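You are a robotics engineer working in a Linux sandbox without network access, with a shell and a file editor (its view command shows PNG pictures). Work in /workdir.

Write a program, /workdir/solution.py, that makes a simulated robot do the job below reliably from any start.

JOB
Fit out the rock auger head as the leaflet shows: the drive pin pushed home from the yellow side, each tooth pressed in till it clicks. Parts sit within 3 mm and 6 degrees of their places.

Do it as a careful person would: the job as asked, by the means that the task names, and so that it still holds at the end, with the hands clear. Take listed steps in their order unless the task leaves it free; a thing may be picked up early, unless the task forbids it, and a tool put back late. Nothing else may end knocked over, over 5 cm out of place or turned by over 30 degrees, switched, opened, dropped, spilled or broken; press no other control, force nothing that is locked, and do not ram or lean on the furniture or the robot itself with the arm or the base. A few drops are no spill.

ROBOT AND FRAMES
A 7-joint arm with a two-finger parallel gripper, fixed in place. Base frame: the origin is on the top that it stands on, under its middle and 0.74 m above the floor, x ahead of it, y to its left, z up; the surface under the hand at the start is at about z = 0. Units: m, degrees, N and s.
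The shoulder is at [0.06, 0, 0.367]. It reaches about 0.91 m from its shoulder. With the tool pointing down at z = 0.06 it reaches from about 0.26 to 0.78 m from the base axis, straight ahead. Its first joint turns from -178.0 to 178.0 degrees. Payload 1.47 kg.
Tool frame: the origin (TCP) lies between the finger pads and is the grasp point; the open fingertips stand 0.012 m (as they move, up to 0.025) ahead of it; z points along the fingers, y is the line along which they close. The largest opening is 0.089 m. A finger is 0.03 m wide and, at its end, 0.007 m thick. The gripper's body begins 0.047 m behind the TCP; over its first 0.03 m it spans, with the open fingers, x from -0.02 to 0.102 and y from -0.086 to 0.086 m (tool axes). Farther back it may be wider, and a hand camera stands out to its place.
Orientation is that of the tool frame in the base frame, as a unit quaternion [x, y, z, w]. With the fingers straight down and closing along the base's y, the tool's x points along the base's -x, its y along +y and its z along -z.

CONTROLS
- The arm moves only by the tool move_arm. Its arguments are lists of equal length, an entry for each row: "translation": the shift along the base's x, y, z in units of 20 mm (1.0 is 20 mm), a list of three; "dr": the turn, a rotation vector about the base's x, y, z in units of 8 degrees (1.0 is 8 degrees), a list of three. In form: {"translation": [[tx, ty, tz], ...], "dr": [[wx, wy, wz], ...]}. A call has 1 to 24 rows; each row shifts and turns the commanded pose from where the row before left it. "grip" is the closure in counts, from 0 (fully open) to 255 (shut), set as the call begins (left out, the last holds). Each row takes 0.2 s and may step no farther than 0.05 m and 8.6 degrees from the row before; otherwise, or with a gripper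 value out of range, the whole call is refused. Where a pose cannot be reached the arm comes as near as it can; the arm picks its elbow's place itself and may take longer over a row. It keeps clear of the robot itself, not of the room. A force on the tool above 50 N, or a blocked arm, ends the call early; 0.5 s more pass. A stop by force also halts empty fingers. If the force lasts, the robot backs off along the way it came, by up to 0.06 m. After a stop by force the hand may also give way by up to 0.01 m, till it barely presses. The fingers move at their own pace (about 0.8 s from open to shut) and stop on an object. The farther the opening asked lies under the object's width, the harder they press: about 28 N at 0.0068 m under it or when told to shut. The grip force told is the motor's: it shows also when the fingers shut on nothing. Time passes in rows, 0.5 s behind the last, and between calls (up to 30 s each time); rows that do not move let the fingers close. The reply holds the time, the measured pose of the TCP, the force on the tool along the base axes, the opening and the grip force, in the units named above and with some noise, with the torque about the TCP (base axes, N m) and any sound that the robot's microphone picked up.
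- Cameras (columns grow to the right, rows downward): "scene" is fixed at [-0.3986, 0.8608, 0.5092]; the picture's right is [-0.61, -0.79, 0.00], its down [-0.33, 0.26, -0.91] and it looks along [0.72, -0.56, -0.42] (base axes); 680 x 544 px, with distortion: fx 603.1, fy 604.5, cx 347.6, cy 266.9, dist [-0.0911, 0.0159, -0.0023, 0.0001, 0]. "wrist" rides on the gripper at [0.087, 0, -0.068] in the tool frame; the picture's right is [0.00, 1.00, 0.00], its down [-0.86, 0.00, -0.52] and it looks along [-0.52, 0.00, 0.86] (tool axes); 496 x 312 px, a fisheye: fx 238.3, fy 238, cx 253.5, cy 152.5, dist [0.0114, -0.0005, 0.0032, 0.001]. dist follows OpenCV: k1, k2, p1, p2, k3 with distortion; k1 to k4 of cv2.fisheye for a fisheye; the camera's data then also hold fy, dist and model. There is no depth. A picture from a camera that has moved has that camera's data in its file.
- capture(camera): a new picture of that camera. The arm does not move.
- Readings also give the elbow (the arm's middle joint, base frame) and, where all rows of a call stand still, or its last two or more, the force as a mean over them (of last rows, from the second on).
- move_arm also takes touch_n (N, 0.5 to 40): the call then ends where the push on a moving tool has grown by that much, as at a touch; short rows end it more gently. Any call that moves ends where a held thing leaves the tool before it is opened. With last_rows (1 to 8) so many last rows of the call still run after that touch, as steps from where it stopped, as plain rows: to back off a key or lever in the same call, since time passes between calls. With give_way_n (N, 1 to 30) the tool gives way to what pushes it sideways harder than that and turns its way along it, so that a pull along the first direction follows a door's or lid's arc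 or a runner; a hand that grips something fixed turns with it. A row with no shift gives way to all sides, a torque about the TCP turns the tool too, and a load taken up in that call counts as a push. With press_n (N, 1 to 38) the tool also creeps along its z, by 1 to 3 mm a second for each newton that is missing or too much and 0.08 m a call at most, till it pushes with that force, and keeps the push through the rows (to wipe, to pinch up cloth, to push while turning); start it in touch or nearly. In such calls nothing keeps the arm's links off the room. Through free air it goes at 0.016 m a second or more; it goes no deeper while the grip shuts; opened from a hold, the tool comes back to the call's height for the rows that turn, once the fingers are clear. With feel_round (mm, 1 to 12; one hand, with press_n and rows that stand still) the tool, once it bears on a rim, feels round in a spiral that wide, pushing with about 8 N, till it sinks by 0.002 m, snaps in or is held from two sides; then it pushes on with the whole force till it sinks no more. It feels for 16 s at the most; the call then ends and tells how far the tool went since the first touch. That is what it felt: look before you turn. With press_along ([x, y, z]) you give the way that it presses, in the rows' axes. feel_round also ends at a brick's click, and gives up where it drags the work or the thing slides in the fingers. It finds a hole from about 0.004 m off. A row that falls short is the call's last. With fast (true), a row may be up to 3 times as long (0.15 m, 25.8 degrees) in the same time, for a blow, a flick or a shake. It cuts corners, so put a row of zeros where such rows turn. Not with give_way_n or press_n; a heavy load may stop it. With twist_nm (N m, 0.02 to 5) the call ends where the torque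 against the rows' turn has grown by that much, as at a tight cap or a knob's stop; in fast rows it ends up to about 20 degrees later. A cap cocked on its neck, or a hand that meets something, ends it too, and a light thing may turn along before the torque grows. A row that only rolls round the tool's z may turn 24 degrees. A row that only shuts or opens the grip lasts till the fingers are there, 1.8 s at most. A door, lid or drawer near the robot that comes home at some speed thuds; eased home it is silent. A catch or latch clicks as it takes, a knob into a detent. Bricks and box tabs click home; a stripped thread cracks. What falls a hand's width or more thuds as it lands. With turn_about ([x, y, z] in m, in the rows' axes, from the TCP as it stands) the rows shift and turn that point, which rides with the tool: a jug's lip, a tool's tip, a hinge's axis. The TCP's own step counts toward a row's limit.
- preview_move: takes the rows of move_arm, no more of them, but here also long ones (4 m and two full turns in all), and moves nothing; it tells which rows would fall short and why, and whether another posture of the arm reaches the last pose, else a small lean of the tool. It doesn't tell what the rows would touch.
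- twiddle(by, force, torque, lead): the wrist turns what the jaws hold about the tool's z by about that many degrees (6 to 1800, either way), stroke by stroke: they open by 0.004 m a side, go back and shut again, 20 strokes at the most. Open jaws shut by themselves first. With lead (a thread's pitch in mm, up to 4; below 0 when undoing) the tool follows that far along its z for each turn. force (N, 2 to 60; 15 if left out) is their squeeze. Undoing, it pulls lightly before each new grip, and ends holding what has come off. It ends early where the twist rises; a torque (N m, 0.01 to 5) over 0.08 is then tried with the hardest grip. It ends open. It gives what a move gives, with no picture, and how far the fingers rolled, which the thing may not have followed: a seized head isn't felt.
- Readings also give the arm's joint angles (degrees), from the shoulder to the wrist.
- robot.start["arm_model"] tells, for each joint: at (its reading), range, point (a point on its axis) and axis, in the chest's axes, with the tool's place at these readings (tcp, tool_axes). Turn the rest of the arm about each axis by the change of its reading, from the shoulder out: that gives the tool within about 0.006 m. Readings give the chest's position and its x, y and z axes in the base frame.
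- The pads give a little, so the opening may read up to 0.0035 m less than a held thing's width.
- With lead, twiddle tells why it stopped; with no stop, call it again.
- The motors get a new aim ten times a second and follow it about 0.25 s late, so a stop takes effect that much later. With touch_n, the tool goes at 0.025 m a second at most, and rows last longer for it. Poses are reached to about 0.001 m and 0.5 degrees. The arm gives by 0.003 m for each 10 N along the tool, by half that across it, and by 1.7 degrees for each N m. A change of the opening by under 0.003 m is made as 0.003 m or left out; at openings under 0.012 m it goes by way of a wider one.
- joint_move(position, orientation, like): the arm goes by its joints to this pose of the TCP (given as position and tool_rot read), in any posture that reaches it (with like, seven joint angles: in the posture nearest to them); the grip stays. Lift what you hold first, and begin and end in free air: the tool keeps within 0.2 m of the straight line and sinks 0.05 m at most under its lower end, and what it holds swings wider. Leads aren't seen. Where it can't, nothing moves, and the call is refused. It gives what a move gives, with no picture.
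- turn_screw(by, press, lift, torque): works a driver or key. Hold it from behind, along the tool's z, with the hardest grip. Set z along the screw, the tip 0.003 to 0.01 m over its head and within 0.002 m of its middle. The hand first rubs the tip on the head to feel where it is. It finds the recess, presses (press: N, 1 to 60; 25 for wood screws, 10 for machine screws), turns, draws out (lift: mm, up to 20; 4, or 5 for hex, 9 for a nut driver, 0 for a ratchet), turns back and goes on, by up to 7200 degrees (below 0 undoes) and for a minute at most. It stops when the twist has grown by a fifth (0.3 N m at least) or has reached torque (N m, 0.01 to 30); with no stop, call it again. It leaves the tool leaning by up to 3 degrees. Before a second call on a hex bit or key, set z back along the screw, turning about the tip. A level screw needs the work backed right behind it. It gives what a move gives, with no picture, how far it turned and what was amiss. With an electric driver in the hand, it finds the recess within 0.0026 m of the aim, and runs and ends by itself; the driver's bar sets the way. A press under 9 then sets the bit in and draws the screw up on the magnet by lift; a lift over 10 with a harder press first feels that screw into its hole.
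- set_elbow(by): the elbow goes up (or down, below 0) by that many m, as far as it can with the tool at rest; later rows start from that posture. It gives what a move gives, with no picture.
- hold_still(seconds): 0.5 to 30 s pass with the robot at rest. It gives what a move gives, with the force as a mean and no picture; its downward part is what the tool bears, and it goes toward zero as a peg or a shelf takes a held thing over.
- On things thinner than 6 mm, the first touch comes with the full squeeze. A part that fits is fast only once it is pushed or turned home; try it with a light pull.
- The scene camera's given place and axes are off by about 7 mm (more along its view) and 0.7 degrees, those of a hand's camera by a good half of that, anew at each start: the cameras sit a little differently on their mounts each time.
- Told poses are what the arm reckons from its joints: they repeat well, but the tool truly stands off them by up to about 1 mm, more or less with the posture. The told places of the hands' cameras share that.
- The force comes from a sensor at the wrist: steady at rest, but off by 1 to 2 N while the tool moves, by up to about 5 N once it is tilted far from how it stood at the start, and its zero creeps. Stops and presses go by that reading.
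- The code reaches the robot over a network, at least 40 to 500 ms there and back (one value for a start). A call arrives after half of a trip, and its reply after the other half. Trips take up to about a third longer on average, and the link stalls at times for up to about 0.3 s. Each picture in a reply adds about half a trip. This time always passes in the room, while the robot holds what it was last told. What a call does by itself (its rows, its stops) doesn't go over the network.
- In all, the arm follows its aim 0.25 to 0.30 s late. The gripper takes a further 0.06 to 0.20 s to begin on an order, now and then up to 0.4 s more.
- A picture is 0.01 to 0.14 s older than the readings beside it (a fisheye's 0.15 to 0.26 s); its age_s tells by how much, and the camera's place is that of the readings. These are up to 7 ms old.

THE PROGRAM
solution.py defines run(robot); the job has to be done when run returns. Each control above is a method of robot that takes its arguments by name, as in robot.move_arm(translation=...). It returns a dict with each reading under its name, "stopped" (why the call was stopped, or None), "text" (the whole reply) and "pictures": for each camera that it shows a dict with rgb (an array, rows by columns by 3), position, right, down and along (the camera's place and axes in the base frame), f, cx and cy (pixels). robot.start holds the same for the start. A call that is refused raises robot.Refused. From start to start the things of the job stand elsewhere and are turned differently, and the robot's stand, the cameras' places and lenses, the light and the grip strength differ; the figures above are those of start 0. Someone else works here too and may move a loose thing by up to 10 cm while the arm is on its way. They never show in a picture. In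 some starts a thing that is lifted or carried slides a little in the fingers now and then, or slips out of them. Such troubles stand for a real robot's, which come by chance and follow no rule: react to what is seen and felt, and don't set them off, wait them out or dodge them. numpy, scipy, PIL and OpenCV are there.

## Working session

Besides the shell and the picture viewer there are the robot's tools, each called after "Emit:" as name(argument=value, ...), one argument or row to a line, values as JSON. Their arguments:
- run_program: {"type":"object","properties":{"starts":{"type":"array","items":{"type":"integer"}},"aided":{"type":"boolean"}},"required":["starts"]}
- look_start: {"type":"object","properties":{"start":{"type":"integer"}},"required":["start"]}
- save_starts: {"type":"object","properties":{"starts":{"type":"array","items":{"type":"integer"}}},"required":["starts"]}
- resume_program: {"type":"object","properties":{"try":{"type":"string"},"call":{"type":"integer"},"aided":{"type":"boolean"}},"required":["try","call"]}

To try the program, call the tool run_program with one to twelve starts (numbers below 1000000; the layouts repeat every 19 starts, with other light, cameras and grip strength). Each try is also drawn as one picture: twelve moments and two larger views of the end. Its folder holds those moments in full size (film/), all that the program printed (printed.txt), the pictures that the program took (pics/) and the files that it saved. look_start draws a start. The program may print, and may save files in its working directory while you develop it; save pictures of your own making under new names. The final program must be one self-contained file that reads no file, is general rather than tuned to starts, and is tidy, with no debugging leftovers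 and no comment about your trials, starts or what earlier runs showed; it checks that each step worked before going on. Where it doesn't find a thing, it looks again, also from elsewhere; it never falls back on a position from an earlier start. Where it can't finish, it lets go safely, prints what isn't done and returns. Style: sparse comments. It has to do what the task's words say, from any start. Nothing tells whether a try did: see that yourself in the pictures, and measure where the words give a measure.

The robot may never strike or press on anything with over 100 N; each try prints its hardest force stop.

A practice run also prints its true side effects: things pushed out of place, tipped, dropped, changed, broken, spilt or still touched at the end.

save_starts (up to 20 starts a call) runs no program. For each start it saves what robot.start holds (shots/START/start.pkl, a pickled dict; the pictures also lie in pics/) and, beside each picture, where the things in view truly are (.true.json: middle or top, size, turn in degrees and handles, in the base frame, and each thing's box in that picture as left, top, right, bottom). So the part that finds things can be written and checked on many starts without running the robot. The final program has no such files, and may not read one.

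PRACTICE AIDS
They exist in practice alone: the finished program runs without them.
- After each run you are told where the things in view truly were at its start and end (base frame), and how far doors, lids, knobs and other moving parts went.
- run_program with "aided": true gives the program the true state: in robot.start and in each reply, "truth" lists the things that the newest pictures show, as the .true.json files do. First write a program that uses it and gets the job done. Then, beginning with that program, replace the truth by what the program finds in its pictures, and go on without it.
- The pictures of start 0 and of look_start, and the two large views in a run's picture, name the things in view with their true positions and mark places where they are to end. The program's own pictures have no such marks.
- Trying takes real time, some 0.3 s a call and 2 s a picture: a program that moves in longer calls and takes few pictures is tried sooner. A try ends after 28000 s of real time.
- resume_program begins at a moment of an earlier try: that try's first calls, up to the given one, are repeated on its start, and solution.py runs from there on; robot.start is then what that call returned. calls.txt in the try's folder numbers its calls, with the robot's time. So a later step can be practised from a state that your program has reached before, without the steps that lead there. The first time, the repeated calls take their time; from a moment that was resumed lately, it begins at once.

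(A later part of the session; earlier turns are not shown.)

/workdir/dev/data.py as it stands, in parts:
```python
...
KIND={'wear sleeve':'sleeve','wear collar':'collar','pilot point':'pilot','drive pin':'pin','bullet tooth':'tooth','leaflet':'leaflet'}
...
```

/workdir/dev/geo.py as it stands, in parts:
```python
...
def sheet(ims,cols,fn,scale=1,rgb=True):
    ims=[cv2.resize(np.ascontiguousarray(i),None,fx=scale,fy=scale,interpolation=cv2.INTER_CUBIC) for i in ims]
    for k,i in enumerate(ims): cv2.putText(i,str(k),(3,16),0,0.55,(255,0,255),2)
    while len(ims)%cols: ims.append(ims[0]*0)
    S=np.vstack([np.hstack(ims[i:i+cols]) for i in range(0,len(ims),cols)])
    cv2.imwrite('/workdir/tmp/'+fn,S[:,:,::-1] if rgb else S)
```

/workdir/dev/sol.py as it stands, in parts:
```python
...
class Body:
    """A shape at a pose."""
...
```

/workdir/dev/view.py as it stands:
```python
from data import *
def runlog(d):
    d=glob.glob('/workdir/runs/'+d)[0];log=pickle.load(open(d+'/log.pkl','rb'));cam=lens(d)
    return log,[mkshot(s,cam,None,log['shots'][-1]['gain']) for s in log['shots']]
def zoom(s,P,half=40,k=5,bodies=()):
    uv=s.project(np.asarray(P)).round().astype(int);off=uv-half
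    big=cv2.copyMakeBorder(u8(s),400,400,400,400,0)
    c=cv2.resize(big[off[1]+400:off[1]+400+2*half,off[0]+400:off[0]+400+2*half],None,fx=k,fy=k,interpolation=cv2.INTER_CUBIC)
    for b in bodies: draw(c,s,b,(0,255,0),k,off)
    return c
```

Emit:
run_program(
  starts=[0,1,2,3],
  aided=true,
)

```text
start 0: the program ran to its end; ended at 765 s after 415 calls; force stops 0; side effects: none; picture: runs/013_start0/film.png
truly, at the start (base frame, m): wear sleeve middle [0.159, 0.555, 0.019], turned 27.0 degrees; wear sleeve middle [0.233, 0.683, 0.019], turned 161.0 degrees; wear sleeve middle [0.427, 0.619, 0.019], turned -117.0 degrees; wear sleeve middle [0.345, 0.678, 0.019], turned -144.0 degrees; wear collar middle [0.156, 0.406, 0.005], turned -79.0 degrees; pilot point middle [0.239, 0.458, 0.043], turned -66.0 degrees; drive pin middle [0.182, 0.285, 0.007], turned -84.0 degrees; bullet tooth middle [0.341, 0.073, 0.013], turned 46.0 degrees; bullet tooth middle [0.449, 0.267, 0.014], turned -167.0 degrees; bullet tooth middle [0.381, 0.243, 0.013], turned 63.0 degrees; bullet tooth middle [0.202, 0.193, 0.014], turned -67.0 degrees; leaflet middle [0.63, 0.363, 0.133], turned -83.0 degrees
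truly, at the end (base frame, m): wear sleeve middle [0.383, 0.484, 0.111], turned -11.0 degrees; wear sleeve middle [0.332, 0.454, 0.111], turned -9.0 degrees; wear sleeve middle [0.337, 0.316, 0.111], turned -158.0 degrees; wear sleeve middle [0.388, 0.346, 0.112], turned -169.0 degrees; wear collar middle [0.36, 0.401, 0.097], turned -100.0 degrees; pilot point middle [0.36, 0.4, 0.145], turned -90.0 degrees; drive pin middle [0.352, 0.4, 0.122], turned -89.0 degrees; bullet tooth middle [0.347, 0.313, 0.138], turned 123.0 degrees; bullet tooth middle [0.373, 0.487, 0.138], turned 13.0 degrees; bullet tooth middle [0.398, 0.349, 0.138], turned -58.0 degrees; bullet tooth middle [0.322, 0.451, 0.138], turned 29.0 degrees; leaflet middle [0.63, 0.363, 0.133], turned -83.0 degrees
Setback: the wear sleeve was missed
Setback: a move was cut short (stopped in row 5: the held thing left the tool; the commanded pose is now the measured one)
Setback: the tooth has slid in the fingers
Setback: a move was cut short (stopped in row 10: the held thing left the tool; the commanded pose is now the measured one)
Setback: a move was cut short (stopped in row 4: the held thing left the tool; the commanded pose is now the measured one)
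Not done: 1 x pilot point, 2 x tooth

start 1: the program ran to its end; ended at 528 s after 322 calls; force stops 0; side effects: ah sleeve0 is still touched; picture: runs/013_start1/film.png
truly, at the start (base frame, m): wear sleeve middle [0.446, -0.239, 0.019], turned -95.0 degrees; wear sleeve middle [0.31, -0.135, 0.019], turned -126.0 degrees; wear sleeve middle [0.76, -0.302, 0.019], turned -31.0 degrees; wear sleeve middle [0.6, -0.37, 0.019], turned 175.0 degrees; wear collar middle [0.635, -0.275, 0.005], turned 104.0 degrees; pilot point middle [0.459, -0.171, 0.043], turned 123.0 degrees; drive pin middle [0.228, -0.243, 0.007], turned 142.0 degrees; bullet tooth middle [0.085, -0.19, 0.014], turned -4.0 degrees; bullet tooth middle [0.205, -0.125, 0.014], turned -121.0 degrees; bullet tooth middle [0.546, -0.366, 0.014], turned -12.0 degrees; bullet tooth middle [0.349, -0.22, 0.014], turned 93.0 degrees; leaflet middle [0.353, -0.649, 0.133], turned 176.0 degrees
truly, at the end (base frame, m): wear sleeve middle [0.525, -0.242, 0.099], turned -122.0 degrees; wear sleeve middle [0.483, -0.383, 0.111], turned -159.0 degrees; wear collar middle [0.4, -0.36, 0.097], turned -103.0 degrees; pilot point middle [0.4, -0.361, 0.145], turned 180.0 degrees; bullet tooth middle [0.085, -0.19, 0.014], turned -4.0 degrees; bullet tooth middle [0.205, -0.125, 0.014], turned -121.0 degrees; bullet tooth middle [0.531, -0.382, 0.014], turned -114.0 degrees; bullet tooth middle [0.349, -0.22, 0.014], turned 93.0 degrees; leaflet middle [0.353, -0.649, 0.133], turned 176.0 degrees
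Setback: the arm cannot go that way
Setback: the arm cannot go that way
Setback: a move was cut short (stopped in row 13: the held thing left the tool; the commanded pose is now the measured one)
Setback: the wear sleeve was missed
Setback: the wear sleeve was missed
Setback: the wear sleeve was missed
Setback: the wear sleeve was missed
Setback: the wear sleeve was missed
Setback: the wear sleeve was missed
Setback: the wear sleeve was missed
Setback: the wear sleeve was missed
Setback: no place to set the wear sleeve down
Setback: no place to set the wear sleeve down
Setback: no place to set the wear sleeve down
Setback: no place to set the wear sleeve down
Setback: no place to set the wear sleeve down
Setback: no place to set the wear sleeve down
Setback: no place to set the wear sleeve down
Setback: no place to set the wear sleeve down
Setback: no place to set the wear sleeve down
Setback: no place to set the wear sleeve down
Setback: no place to set the wear sleeve down
Setback: no place to set the wear sleeve down
Setback: no place to set the wear sleeve down
Setback: no place to set the wear sleeve down
Setback: no place to set the wear sleeve down
Stopped: too many setbacks
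Not done: 1 x wear sleeve, 4 x tooth

start 2: the program ran to its end; ended at 391 s after 207 calls; force stops 0; side effects: ah sleeve0 is still touched; picture: runs/013_start2/film.png
truly, at the start (base frame, m): wear sleeve middle [0.274, 0.344, 0.019], turned 158.0 degrees; wear sleeve middle [0.298, 0.189, 0.019], turned -157.0 degrees; wear sleeve middle [0.235, 0.154, 0.019], turned -108.0 degrees; wear sleeve middle [0.167, 0.445, 0.019], turned 39.0 degrees; wear collar middle [0.434, 0.184, 0.005], turned 76.0 degrees; pilot point middle [0.504, 0.459, 0.043], turned 154.0 degrees; drive pin middle [0.544, 0.286, 0.007], turned -38.0 degrees; bullet tooth middle [0.621, 0.197, 0.014], turned -49.0 degrees; bullet tooth middle [0.58, 0.468, 0.014], turned 12.0 degrees; bullet tooth middle [0.636, 0.419, 0.014], turned -132.0 degrees; bullet tooth middle [0.803, 0.219, 0.014], turned -60.0 degrees; leaflet middle [0.412, 0.644, 0.133], turned 4.0 degrees
truly, at the end (base frame, m): wear sleeve middle [0.259, 0.408, 0.075], turned 105.0 degrees; wear sleeve middle [0.346, 0.332, 0.111], turned -102.0 degrees; wear sleeve middle [0.316, 0.383, 0.111], turned -99.0 degrees; wear sleeve middle [0.484, 0.337, 0.111], turned 156.0 degrees; wear collar middle [0.401, 0.36, 0.097], turned 143.0 degrees; pilot point middle [0.4, 0.361, 0.145], turned -180.0 degrees; drive pin middle [0.399, 0.352, 0.122], turned 0.0 degrees; bullet tooth middle [0.621, 0.197, 0.014], turned -49.0 degrees; bullet tooth middle [0.58, 0.468, 0.014], turned 12.0 degrees; bullet tooth middle [0.636, 0.419, 0.014], turned -132.0 degrees; bullet tooth middle [0.803, 0.219, 0.014], turned -60.0 degrees; leaflet middle [0.412, 0.644, 0.133], turned 4.0 degrees
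Setback: the arm cannot go that way
Setback: a move was cut short (stopped in row 11: the held thing left the tool; the commanded pose is now the measured one)
Setback: the wear sleeve has slipped out
Setback: no place to set the wear sleeve down
Setback: no place to set the wear sleeve down
Setback: no place to set the wear sleeve down
Setback: no place to set the wear sleeve down
Setback: no place to set the wear sleeve down
Setback: no place to set the wear sleeve down
Setback: no place to set the wear sleeve down
Setback: no place to set the wear sleeve down
Setback: no place to set the wear sleeve down
Setback: no place to set the wear sleeve down
Setback: no place to set the wear sleeve down
Setback: no place to set the wear sleeve down
Setback: no place to set the wear sleeve down
Setback: no place to set the wear sleeve down
Setback: no place to set the wear sleeve down
Setback: no place to set the wear sleeve down
Setback: no place to set the wear sleeve down
Setback: no place to set the wear sleeve down
Setback: no place to set the wear sleeve down
Setback: no place to set the wear sleeve down
Setback: no place to set the wear sleeve down
Setback: no place to set the wear sleeve down
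Stopped: too many setbacks
Not done: 1 x wear sleeve, 4 x tooth

start 3: the program ran to its end; ended at 837 s after 351 calls; force stops 0; side effects: none; picture: runs/013_start3/film.png
truly, at the start (base frame, m): wear sleeve middle [0.48, 0.164, 0.019], turned 149.0 degrees; wear sleeve middle [0.818, 0.257, 0.019], turned 57.0 degrees; wear sleeve middle [0.569, 0.274, 0.019], turned -127.0 degrees; wear sleeve middle [0.573, 0.412, 0.019], turned -36.0 degrees; wear collar middle [0.711, 0.229, 0.005], turned -155.0 degrees; pilot point middle [0.44, 0.218, 0.043], turned 153.0 degrees; drive pin middle [0.37, 0.033, 0.007], turned -132.0 degrees; bullet tooth middle [0.413, 0.135, 0.014], turned -138.0 degrees; bullet tooth middle [0.308, 0.051, 0.014], turned -54.0 degrees; bullet tooth middle [0.271, -0.044, 0.014], turned -105.0 degrees; bullet tooth middle [0.51, -0.173, 0.014], turned -55.0 degrees
truly, at the end (base frame, m): wear sleeve middle [0.555, 0.006, 0.111], turned -54.0 degrees; wear sleeve middle [0.591, 0.122, 0.111], turned -158.0 degrees; wear sleeve middle [0.648, 0.107, 0.111], turned -41.0 degrees; wear sleeve middle [0.498, 0.021, 0.112], turned 73.0 degrees; wear collar middle [0.573, 0.064, 0.097], turned 55.0 degrees; pilot point middle [0.573, 0.064, 0.145], turned -135.0 degrees; drive pin middle [0.566, 0.07, 0.122], turned -135.0 degrees; bullet tooth middle [0.502, 0.011, 0.138], turned 67.0 degrees; bullet tooth middle [0.564, 0.001, 0.138], turned 127.0 degrees; bullet tooth middle [0.582, 0.127, 0.138], turned 36.0 degrees; bullet tooth middle [0.644, 0.117, 0.138], turned -40.0 degrees; leaflet middle [0.805, -0.098, 0.133], turned -128.0 degrees
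Setback: the arm cannot go that way
Setback: the tooth has slid in the fingers
Not done: 1 x pilot point, 1 x tooth
```

```bash
cd /workdir; grep -v "head shift\|press 1.5\|home True" runs/013_start0/log.txt | cut -c1-150 | awk 'NR>22' | head -130
```

```text
 143.8    in hand #17 [ 0.1 -0.3  0. ] [-0.  -0.1  0. ] 0.82 42 w15.9
 143.8 INSERT pin 2 cost 0.0 short 0
 146.4    in hand #18 [ 0.  -0.1 -0. ] [-0.  -0.1  0. ] 0.57 29 w15.9
 149.7    touch True p[ 1.5  0.7 27.9] r[-0.2 -0.3  0.2] F[ 3. -0. -0.] w15.9
 153.3    press 10  p[ 2.4 -0.1  0.5] r[-0.2 -0.2  0.1] F[-1.  1. 11.] w15.9
 159.0    standing pin #19 1.5
 159.0    home False
 159.0 DRIVE pin 2
 167.3    touch True p[ 0.4 -0.2 -0.7] r[ 0.1 -0.1  0.3] F[-0.  0.  1.] w0.0
 171.0    press 20  p[-0.5 -0.5 -1.9] r[-0.3 -1.6  0.6] F[-7.  3. 21.] w0.0
 175.4 PICK sleeve [0.16 0.56 0.02] lean 0t w34 cost 0.0
 185.2    looked #21 True 0.4mm 0.0deg  8
 196.3    in hand #22 [0.  0.1 0. ] [0.  0.1 0. ] 0.64 44 w33.7
 196.3 INSERT sleeve 4 cost 0.1 short 0
 201.0    in hand #23 [ 1.1 -0.   0.7] [-0.  -0.4 -0. ] 0.71 50 w33.7
 203.5    touch True p[-1.1  0.  27.3] r[ 0.2 -0.2  0.1] F[0. 1. 1.] w33.7
 207.1    press 10  p[-0.9  0.2  1.5] r[-0.1 -0.1  0. ] F[1. 2. 7.] w33.7
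 213.0    standing sleeve #24 0.0
 213.0 PICK sleeve [0.23 0.68 0.02] lean 0t w34 cost 0.0
 218.6    looked #25 True 0.7mm 0.0deg  7
 226.8 RECOVER <run_path>.Trouble: the wear sleeve was missed
 231.2 PICK sleeve [0.23 0.68 0.02] lean 0t w34 cost 0.0
 235.1    looked #26 False 0.0mm 0.0deg GONE 7
 235.1 PICK sleeve [0.43 0.62 0.02] lean 15t w34 cost 0.4
 240.6    looked #27 True 0.4mm 0.0deg  7
 251.5    in hand #28 [0.2 0.1 0.2] [ 0.  -1.6  0. ] 0.56 32 w34.0
 251.5 INSERT sleeve 6 cost 0.0 short 0
 257.2    in hand #29 [ 0.4 -0.1  0.2] [-0.  -0.1 -0. ] 0.71 41 w34.0
 261.5    touch True p[ 1.  -0.3  1.9] r[-0.1 -0.1  0.1] F[0. 1. 0.] w34.0
 265.1    standing sleeve #30 -1.4
 265.1 PICK sleeve [0.34 0.68 0.02] lean 15t w34 cost 0.4
 271.9    looked #31 True 0.5mm 0.0deg  6
 282.2    in hand #32 [-0.2  0.2 -0. ] [ 0.  -0.1  0. ] 0.55 33 w34.0
 282.2 INSERT sleeve 5 cost 0.0 short 0
 287.6    in hand #33 [0.4 0.1 0.1] [ 0.  -0.2  0. ] 0.69 42 w34.0
 291.9    touch True p[0.3 0.1 0.3] r[-0.1  0.1 -0. ] F[ 0. -1.  0.] w34.0
 295.8    standing sleeve #34 -0.5
 295.8 PICK sleeve [0.26 0.76 0.02] lean 30t w34 cost 0.9
 304.4    looked #35 True 0.1mm 0.0deg  5
 312.5    STOPPED stopped in row 5: the held thing left the tool; the commanded pose is now the measured one [0.27 0.74 0.09] 0.0
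 312.5 RECOVER <run_path>.Trouble: a move was cut short (stopped in row 5: the held thing left the tool; the commanded pose is now the measured one)
 319.5 SEARCHED ('sleeve', array([0.27, 0.74, 0.09])) True #36 [array([0.29, 0.75, 0.02])]
 319.5 PICK sleeve [0.29 0.75 0.02] lean 90t w34 cost 1.1
 327.9    looked #37 True 0.3mm 0.5deg  5
 338.2    in hand #38 [-0.1 -0.   0. ] [0.  0.3 0. ] 0.92 65 w33.7
 338.2 SETDOWN (array([0.16, 0.52, 0.02]), np.float64(0.0))
 347.8    in hand #39 [-0. -0.  0.] [0.  0.2 0. ] 0.89 63 w33.7
 353.6    touch (3, 0.004) True 4.0
 357.8 PICK sleeve [0.16 0.52 0.02] lean 30s w34 cost 1.3
 366.9    looked #41 True 1.0mm 0.7deg  5
 377.2    in hand #42 [0.3 0.1 0.3] [-0. -0.  0.] 0.74 42 w33.7
 377.2 INSERT sleeve 3 cost 0.1 short 0
 381.2    in hand #43 [ 0. -0.  0.] [ 0. -0. -0.] 0.53 30 w33.7
 385.6    touch True p[-0.3 -0.2  1.9] r[-0.   0.1 -0.1] F[ 1. -0.  0.] w33.7
 389.5    standing sleeve #44 0.2
 389.5 PICK tooth [0.45 0.27 0.01] lean 60t w25 cost 0.5
 399.3    looked #45 True 1.8mm 0.1deg  4
 409.7    in hand #46 [ 0.  -0.  -0.3] [0.  1.9 0. ] 0.49 31 w25.9
 409.7 INSERT tooth 8 cost 0.3 short 0
 421.1    in hand #47 [-1.6  0.1  3.6] [ 0.  -3.5  0. ] 0.65 47 w25.9
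 421.1 RECOVER <run_path>.Trouble: the tooth has slid in the fingers
 421.1 INSERT tooth 8 cost 0.4 short 0
 423.7    in hand #48 [ 0.  0. -0.] [ 0.  -0.1  0. ] 0.65 47 w25.9
 426.3    touch True p[ 0.3 -0.3 23.4] r[ 0.  -0.1  0.2] F[ 1. -0. -3.] w25.9
 429.7    press 10  p[ 0.5 -0.6 -0.3] r[ 0.4 -0.8  0.8] F[2. 1. 9.] w25.9
 434.8    HEARD snap
 434.8    press 25  p[ 0.7  0.1 -2.1] r[-0.3 -2.6  0.9] F[ 1.  3. 22.] w25.9
 441.4    standing tooth #49 4.6
 441.4 PICK tooth [0.34 0.07 0.01] lean 60t w25 cost 0.5
 452.7    looked #50 True 3.0mm 1.6deg  3
 462.6    STOPPED stopped in row 10: the held thing left the tool; the commanded pose is now the measured one [0.38 0.04 0.11] 0.0
 462.6 RECOVER <run_path>.Trouble: a move was cut short (stopped in row 10: the held thing left the tool; the commanded pose is now the measured one)
 469.2 SEARCHED ('tooth', array([0.38, 0.04, 0.11])) True #51 [array([0.38, 0.24, 0.01]), array([0.2 , 0.19, 0.01]), array([0.4 , 0.03, 0.01])]
 469.2 PICK tooth [0.4  0.03 0.01] lean 60t w25 cost 0.5
 474.9    looked #52 True 1.8mm 0.2deg  3
 485.4    in hand #53 [0.3 0.  0.4] [0.  4.6 0. ] 0.52 30 w25.5
 485.4 INSERT tooth 10 cost 0.3 short 0
 490.3    in hand #54 [0.9 0.2 0.5] [ 0.  -0.4  0. ] 0.65 37 w25.5
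 494.3    touch True p[ 0.3 -0.2  4.4] r[-0.2  0.  -0.2] F[-0. -1.  1.] w25.5
 496.8    press 10  p[-0.2 -0.3  4.1] r[-0.  -0.4 -0.3] F[ 0. -1.  9.] w25.5
 501.9    press 25  p[-0.6 -0.1  3.5] r[ 0.  -1.5 -0.4] F[-0. -3. 22.] w25.5
 507.6    standing tooth #55 6.2
 507.6    home False
 507.6 DRIVE tooth 10
 516.4    touch True p[ 0.7 -0.2  1.8] r[-0.1  0.  -0.2] F[0. 1. 0.] w0.0
 520.0    HEARD snap
 520.0    press 38  p[ 0.3 -0.1  0.2] r[ 1.6 -0.9 -0.1] F[-3. -2. 37.] w0.0
 524.3 PICK tooth [0.2  0.19 0.01] lean 90s w28 cost 0.6
 531.0    looked #57 True 0.9mm 1.0deg  2
 541.6    in hand #58 [ 0.2  0.1 -0.1] [-0.  -0.2 -0.1] 0.81 67 w27.8
 541.6 SETDOWN (array([0.16, 0.52, 0.01]), np.float64(0.0))
 546.3    in hand #59 [ 0.3 -0.   0.4] [0.  0.6 0. ] 0.65 52 w27.8
 551.7    touch (3, 0.004) True 5.2
 555.9 PICK tooth [0.16 0.52 0.01] lean 45s w25 cost 0.6
 560.6    looked #61 True 0.9mm 0.4deg  2
 568.6    STOPPED stopped in row 4: the held thing left the tool; the commanded pose is now the measured one [0.13 0.53 0.06] 0.0
 568.6 RECOVER <run_path>.Trouble: a move was cut short (stopped in row 4: the held thing left the tool; the commanded pose is now the measured one)
 576.1 SEARCHED ('tooth', array([0.13, 0.53, 0.06])) True #62 [array([0.38, 0.24, 0.01]), array([0.16, 0.52, 0.01])]
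 576.1 PICK tooth [0.16 0.52 0.01] lean 45s w25 cost 0.6
 581.0    looked #63 True 0.5mm 0.2deg  2
 591.4    in hand #64 [ 0.2 -0.1  0.2] [-0. -0.  0.] 0.62 61 w25.9
 591.4 INSERT tooth 7 cost 0.1 short 0
 595.8    in hand #65 [-0. -0. -0.] [ 0.  0. -0.] 0.59 58 w25.9
 599.8    touch True p[-0.3  0.5  4.4] r[-0.3 -0.   0.1] F[ 1.  0. -2.] w25.9
 602.2    press 10  p[-1.  -0.4  2. ] r[-0.1 -0.8  0.4] F[1. 1. 9.] w25.9
 607.3    HEARD snap
 607.3    press 25  p[-1.3 -0.2  0.3] r[ 0.3 -2.9  0.9] F[ 2.  3. 23.] w25.9
 613.2    standing tooth #66 1.2
 613.2 PICK tooth [0.38 0.24 0.01] lean 120s w25 cost 1.5
 620.5    looked #67 True 1.1mm 0.8deg  1
 630.8    in hand #68 [ 0.3  0.  -0.1] [ 0.  -0.5  0. ] 0.71 37 w26.3
 630.8 SETDOWN (array([0.16, 0.52, 0.01]), np.float64(0.2))
 639.2    in hand #69 [1.1 0.1 0.2] [-0.  -0.2 -0. ] 0.90 47 w26.3
 644.7    touch (3, 0.004) True 4.2
 649.0 PICK tooth [0.16 0.52 0.01] lean 60t w25 cost 0.8
 658.0    looked #71 True 1.5mm 0.1deg  1
 668.3    in hand #72 [-0.2 -0.3 -0.4] [-0.  2. -0.] 0.48 29 w25.9
 668.3 INSERT tooth 9 cost 0.5 short 0
 681.7    in hand #73 [ 0.4 -0.1  0.4] [0.  0.1 0. ] 0.70 38 w25.5
 683.8    touch True p[ 0.7  0.4 30.1] r[ 0.2 -0.1 -0.4] F[ 0. -0. -2.] w25.5
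 687.6    press 10  p[ 0.1 -0.9  6.4] r[ 0.7 -1.   0.2] F[-0. -0.  8.] w25.5
 692.7    HEARD snap
 692.7    press 25  p[-1.  -1.3  4.5] r[ 2.3 -2.   0.5] F[-5. -2. 22.] w25.5
 698.9    standing tooth #74 8.4
 719.0    standing pilot #77 3.3
 719.0    standing pin #77 0.1
 719.0    standing tooth #77 2.0
 719.0    standing tooth #77 2.5
 719.0    standing tooth #77 1.4
 719.0    standing tooth #77 1.0
```

```bash
cd /workdir; f(){ grep -v "head shift\|press 1.5\|home True\|no place\|SETDOWN None" runs/$1/log.txt | sed 's/<run_path>.Trouble: //; s/; the commanded pose is now the measured one//' | cut -c1-170; }; f 013_start1 | grep -B6 -A32 "held thing left" | head -60; echo; f 013_start2 | grep -B7 -A22 "held thing left" | head -40
```

```text
  27.3 SURVEY 11
  27.3 PICK collar [ 0.64 -0.27  0.01] lean 0t w56 cost 0.0
  44.2    looked #7 True 0.5mm 0.0deg  11
  55.9    in hand #8 [-0.5 -0.2 -0. ] [0.  0.2 0. ] 0.59 35 w55.7
  55.9 INSERT collar 0 cost 0.0 short 0
  60.5    STOPPED stopped in row 18: the held thing left the tool [ 0.47 -0.35  0.21] 0.0
  60.5 RECOVER the arm cannot go that way
  66.1 SEARCHED ('collar', array([ 0.47, -0.35,  0.21])) True #9 [array([ 0.66, -0.26,  0.01])]
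  66.1 PICK collar [ 0.66 -0.26  0.01] lean 0t w56 cost 0.0
  72.7    looked #10 True 0.6mm 0.0deg  11
  83.9    in hand #11 [ 0.4 -0.1  0.2] [ 0.   0.2 -0. ] 0.61 36 w55.7
  83.9 INSERT collar 0 cost 0.0 short 0
  93.2    in hand #12 [-2.  -0.1  1.9] [ 0.  -0.8  0. ] 0.49 29 w55.7
  98.9    touch True p[-0.9  0.2  0.1] r[0.  0.1 0.2] F[-2.  2. -2.] w55.7
 102.6    standing collar #13 -1.1
 102.6 PICK pilot [ 0.46 -0.17  0.04] lean 0t w38 cost 0.3
 107.5    looked #14 True 1.7mm 0.7deg  10
 118.6    in hand #15 [-0.5 -0.2 -0.3] [ 0.  -0.3 -0. ] 0.59 58 w38.1
 118.6 INSERT pilot 1 cost 0.0 short 0
 121.8    in hand #16 [ 0.  -0.  -0.1] [-0.  -0.1 -0. ] 0.59 58 w38.1
 126.2    touch True p[ 0.4 -0.1  9.8] r[0.1 0.2 0. ] F[-0.  0. -5.] w38.1
 128.8    press 10  p[-0.2  0.1  0. ] r[-0.2  0.3 -0.1] F[-2. -1.  5.] w38.1
 134.7    standing pilot #17 2.8
 134.7    home False
 134.7 DRIVE pilot 1
 138.0    STOPPED stopped in row 3: the held thing left the tool [ 0.4  -0.36  0.21] 0.0
 138.0 RECOVER the arm cannot go that way
 141.0 DRIVE pilot 1
 148.3    touch True p[-0.3 -0.3 -1.4] r[-0.   0.2  0.2] F[-0. -1.  0.] w0.0
 152.0    press 38  p[-0.6 -0.7 -1.7] r[-0.2  0.6  0. ] F[ 3.  2. 37.] w0.0
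 156.5 PICK pin [ 0.23 -0.24  0.01] lean 78t w16 cost 0.3
 161.4    looked #19 True 1.3mm 0.6deg  9
 172.2    in hand #20 [-0.9  0.7 -0.5] [-0.   0.2 -0.1] 0.48 24 w16.1
 172.2 INSERT pin 2 cost 0.1 short 0
 175.8    in hand #21 [-0.1 -0.3  0. ] [0.  0.1 0. ] 0.51 23 w16.1
 180.1    touch True p[ 1.3 -0.5 13.5] r[ 0.2 -0.3  0.2] F[ 4. -1. -1.] w16.1
 182.9    press 10  p[ 1.4 -1.2 -1.1] r[-0.1 -0.4  0.4] F[ 1. -0. 10.] w16.1
 189.0    standing pin #22 2.8
 189.0    home False
 189.0 DRIVE pin 2
 197.0    touch True p[-0.2  0.4 -0.8] r[-0.  -0.   0.1] F[-0. -1.  1.] w0.0
 200.6    press 20  p[-0.6  0.3 -1.8] r[-0.4 -1.1  0.6] F[-5.  2. 20.] w0.0
 205.1 PICK sleeve [ 0.62 -0.39  0.02] lean 0t w34 cost 0.0
 213.0    looked #24 True 1.3mm 0.0deg  8
 223.7    in hand #25 [-0.  -0.3  0.1] [-0.  -0.2 -0. ] 0.67 50 w34.1
 223.7 INSERT sleeve 4 cost 0.1 short 0
 227.2    in hand #26 [-0.1 -0.1  0.1] [-0.  0. -0.] 0.85 64 w34.1
 229.8    touch True p[ 0.2  0.4 26.8] r[ 0.  -0.3 -0.1] F[ 0. -0. -1.] w34.1
 233.4    press 10  p[0.7 0.7 1.1] r[-0.3 -0.2 -0.1] F[ 1.  3. 10.] w34.1
 239.1    standing sleeve #27 -1.4
 239.1 PICK sleeve [ 0.45 -0.24  0.02] lean 0t w34 cost 0.3
 244.1    looked #28 True 0.7mm 0.0deg  7
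 255.4    STOPPED stopped in row 13: the held thing left the tool [ 0.45 -0.22  0.13] 0.0
 255.4 RECOVER a move was cut short (stopped in row 13: the held thing left the tool)
 268.1 SEARCHED ('sleeve', array([ 0.45, -0.22,  0.13])) True #29 [array([ 0.31, -0.13,  0.02]), array([ 0.76, -0.3 ,  0.02]), array([ 0.52, -0.24,  0.02])]
 268.1 PICK sleeve [ 0.52 -0.24  0.02] lean 0t w34 cost 0.0
 278.8    looked #31 True 0.0mm 0.0deg  7
 286.4 RECOVER the wear sleeve was missed
 291.1 PICK sleeve [ 0.52 -0.24  0.02] lean 0t w34 cost 0.0
 299.9    looked #33 True 0.0mm 0.0deg  7

 115.0    in hand #13 [ 0.1  0.2 -0.2] [ 0.  -0.2 -0. ] 0.75 73 w38.2
 115.0 INSERT pilot 1 cost 0.0 short 0
 118.2    in hand #14 [ 0.1  0.  -0.2] [-0.  0.  0.] 0.73 70 w38.2
 123.3    touch True p[ 0.2  0.1 -0.2] r[ 0.1 -0.3  0.1] F[-1.  0. -3.] w38.2
 126.9    standing pilot #15 2.5
 126.9    home False
 126.9 DRIVE pilot 1
 130.0    STOPPED stopped in row 3: the held thing left the tool [0.4  0.36 0.25] 0.0
 130.0 RECOVER the arm cannot go that way
 130.0 DRIVE pilot 1
 143.2    touch True p[-0.4  0.7 -0.4] r[-0.3 -0.2  0.1] F[-0.  0.  0.] w0.0
 146.8    press 38  p[-1.9  0.9 -0.7] r[1.2 0.9 0.1] F[ 4. -3. 38.] w0.0
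 151.2 PICK pin [0.54 0.29 0.01] lean 75s w16 cost 2.5
 158.6    looked #17 True 0.2mm 0.0deg  9
 168.9    in hand #18 [0.7 0.4 0.2] [-0.   0.1  0. ] 0.81 54 w16.9
 168.9 INSERT pin 2 cost 0.1 short 6
 173.9    in hand #19 [0.1 0.4 0.1] [-0.  0.  0.] 0.73 48 w16.9
 176.7    touch True p[ 0.4  0.6 41.4] r[ 0.1 -0.1 -0.2] F[1. 0. 1.] w16.9
 180.8    press 10  p[ 0.1  1.  41.1] r[ 0.1 -0.9 -0.5] F[-0. -0. 10.] w16.6
 187.6    STOPPED stopped in row 5: it sank and bears again, or is held from two sides; the commanded pose is now the measured o [0.4  0.32 0.15] 0.0166
 187.6    press 14 feel p[3.4 0.1 2.8] r[ 0.3 -0.6 -0.3] F[ 0. -0.  2.] w16.6
 193.3    standing pin #20 3.6
 193.3    home False
 193.3 DRIVE pin 2
 201.1    touch True p[-0.3  0.9 -0.1] r[ 0.3 -0.1 -0.1] F[-0.  0.  1.] w0.0
 204.6    press 20  p[-1.2  0.9 -1.2] r[ 0.6 -1.6 -0.3] F[-5. -1. 20.] w0.0
 209.0 PICK sleeve [0.17 0.44 0.02] lean 0t w34 cost 0.1
 216.8    looked #22 True 0.4mm 0.0deg  8
 227.2    in hand #23 [ 0.4  0.2 -0.1] [ 0.   0.2 -0. ] 0.76 55 w33.5
 227.2 INSERT sleeve 6 cost 0.1 short 0
--
 294.9 INSERT sleeve 4 cost 0.0 short 0
 298.1    in hand #32 [-0.1  0.  -0. ] [ 0.  -0.2 -0. ] 0.75 58 w33.8
 301.4    touch True p[-0.2  0.2 11.8] r[ 0.1  0.4 -0.1] F[-3.  0. -5.] w33.8
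 304.1    press 10  p[-1.   0.4  1.1] r[ 0.1  0.2 -0.1] F[ 2. -1. 10.] w33.8
 309.6    standing sleeve #33 -0.2
 309.6 PICK sleeve [0.27 0.34 0.02] lean 15s w34 cost 0.6
 317.6    looked #34 True 1.5mm 0.0deg  5
 327.4    STOPPED stopped in row 11: the held thing left the tool [0.25 0.34 0.13] 0.0184
 327.4 RECOVER a move was cut short (stopped in row 11: the held thing left the tool)
```

```bash
cd /workdir/dev; cat > t_look.py <<'E'
from view import *
log,S=runlog(sys.argv[1]);kind=sys.argv[2];P=np.array(eval(sys.argv[3]));ims=[]
for i in map(int,sys.argv[4:]):
    if i>=len(S): continue
    d=log['shots'][i];s=S[i];nx=log['shots'][min(i+1,len(S)-1)]
    bs=[Body(k,T) for k,T in nx['bodies'][3+nx['nfit']:] if k==kind]
    h=int(np.clip(0.05*238/np.linalg.norm(P-s.T[:3,3]),30,100))
    ims+=[cv2.resize(zoom(s,P,h,4,b),(300,300),interpolation=cv2.INTER_AREA) for b in ([],bs)]
    print(i,[(t['centre'],t.get('yaw'),t.get('tilt')) for t in d['truth'] or [] if KIND.get(t['name'])==kind and np.linalg.norm(np.array(t['centre'])-P)<0.08])
geo.sheet(ims,6,'a.png')
E
python3 t_look.py 013_start1 sleeve "[0.52,-0.24,0.02]" 29 30 31 32 33 45 46 47 48; f(){ grep -v "head shift\|press 1.5\|home True\|no place\|SETDOWN None" ../runs/$1/log.txt | sed 's/<run_path>.Trouble: //; s/; the commanded pose is now the measured one//' | cut -c1-170; }; f 013_start1 | tail -8;  f 013_start2 | tail -12; sed -n 60,66p ../runs/013_start1/calls.txt
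```

```text
29 [([0.525, -0.247, 0.019], -123.0, 180)]
30 [([0.525, -0.247, 0.019], -123.0, 180)]
31 [([0.525, -0.247, 0.019], -123.0, 180)]
32 []
33 []
45 []
46 [([0.525, -0.242, 0.019], -122.0, 180)]
47 [([0.525, -0.242, 0.019], -122.0, 180)]
48 [([0.525, -0.242, 0.019], -122.0, 180)]
 495.6 INSERT sleeve 5 cost 0.0 short 0
 503.0    in hand #53 [-0.3  0.  -0.1] [-0.  -0.2  0. ] 0.79 60 w33.7
 507.2    touch True p[-0.1 -0.3  0.3] r[-0.1 -0.3 -0.1] F[ 0. -0.  0.] w33.7
 511.1    standing sleeve #54 0.4
 511.1 PICK sleeve [ 0.52 -0.24  0.02] lean 180t w23 cost 0.1
 517.2    looked #55 True 0.6mm 0.0deg  5
 527.7    in hand #56 [-0.6  0.  -0.1] [-0.  -0.2 -0. ] 0.92 23 w23.5
 527.7 END ['1 x wear sleeve', '4 x tooth'] cpu 48
 317.6    looked #34 True 1.5mm 0.0deg  5
 327.4    STOPPED stopped in row 11: the held thing left the tool [0.25 0.34 0.13] 0.0184
 327.4 RECOVER a move was cut short (stopped in row 11: the held thing left the tool)
 328.8 INSERT sleeve 5 cost 0.1 short 0
 338.1 RECOVER the wear sleeve has slipped out
 355.2 SEARCHED ('sleeve', array([0.45, 0.42, 0.18])) True #38 [array([0.3 , 0.39, 0.03])]
 355.2 PICK sleeve [0.3  0.39 0.03] lean 60t w23 cost 1.5
 370.4    looked #39 False 0.0mm 0.0deg GONE 5
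 370.4 PICK sleeve [0.31 0.39 0.02] lean 135t w23 cost 1.9
 380.7    looked #40 True 0.7mm 0.0deg  5
 390.9    in hand #41 [-0.1  0.1  0.2] [-0.  -0.1  0. ] 0.62 23 w24.1
 390.9 END ['1 x wear sleeve', '4 x tooth'] cpu 43
60 107.5 s move_arm
61 107.5 s preview_move
62 107.6 s capture
63 112.8 s move_arm
64 114.5 s move_arm
65 118.6 s move_arm
66 118.7 s capture
```

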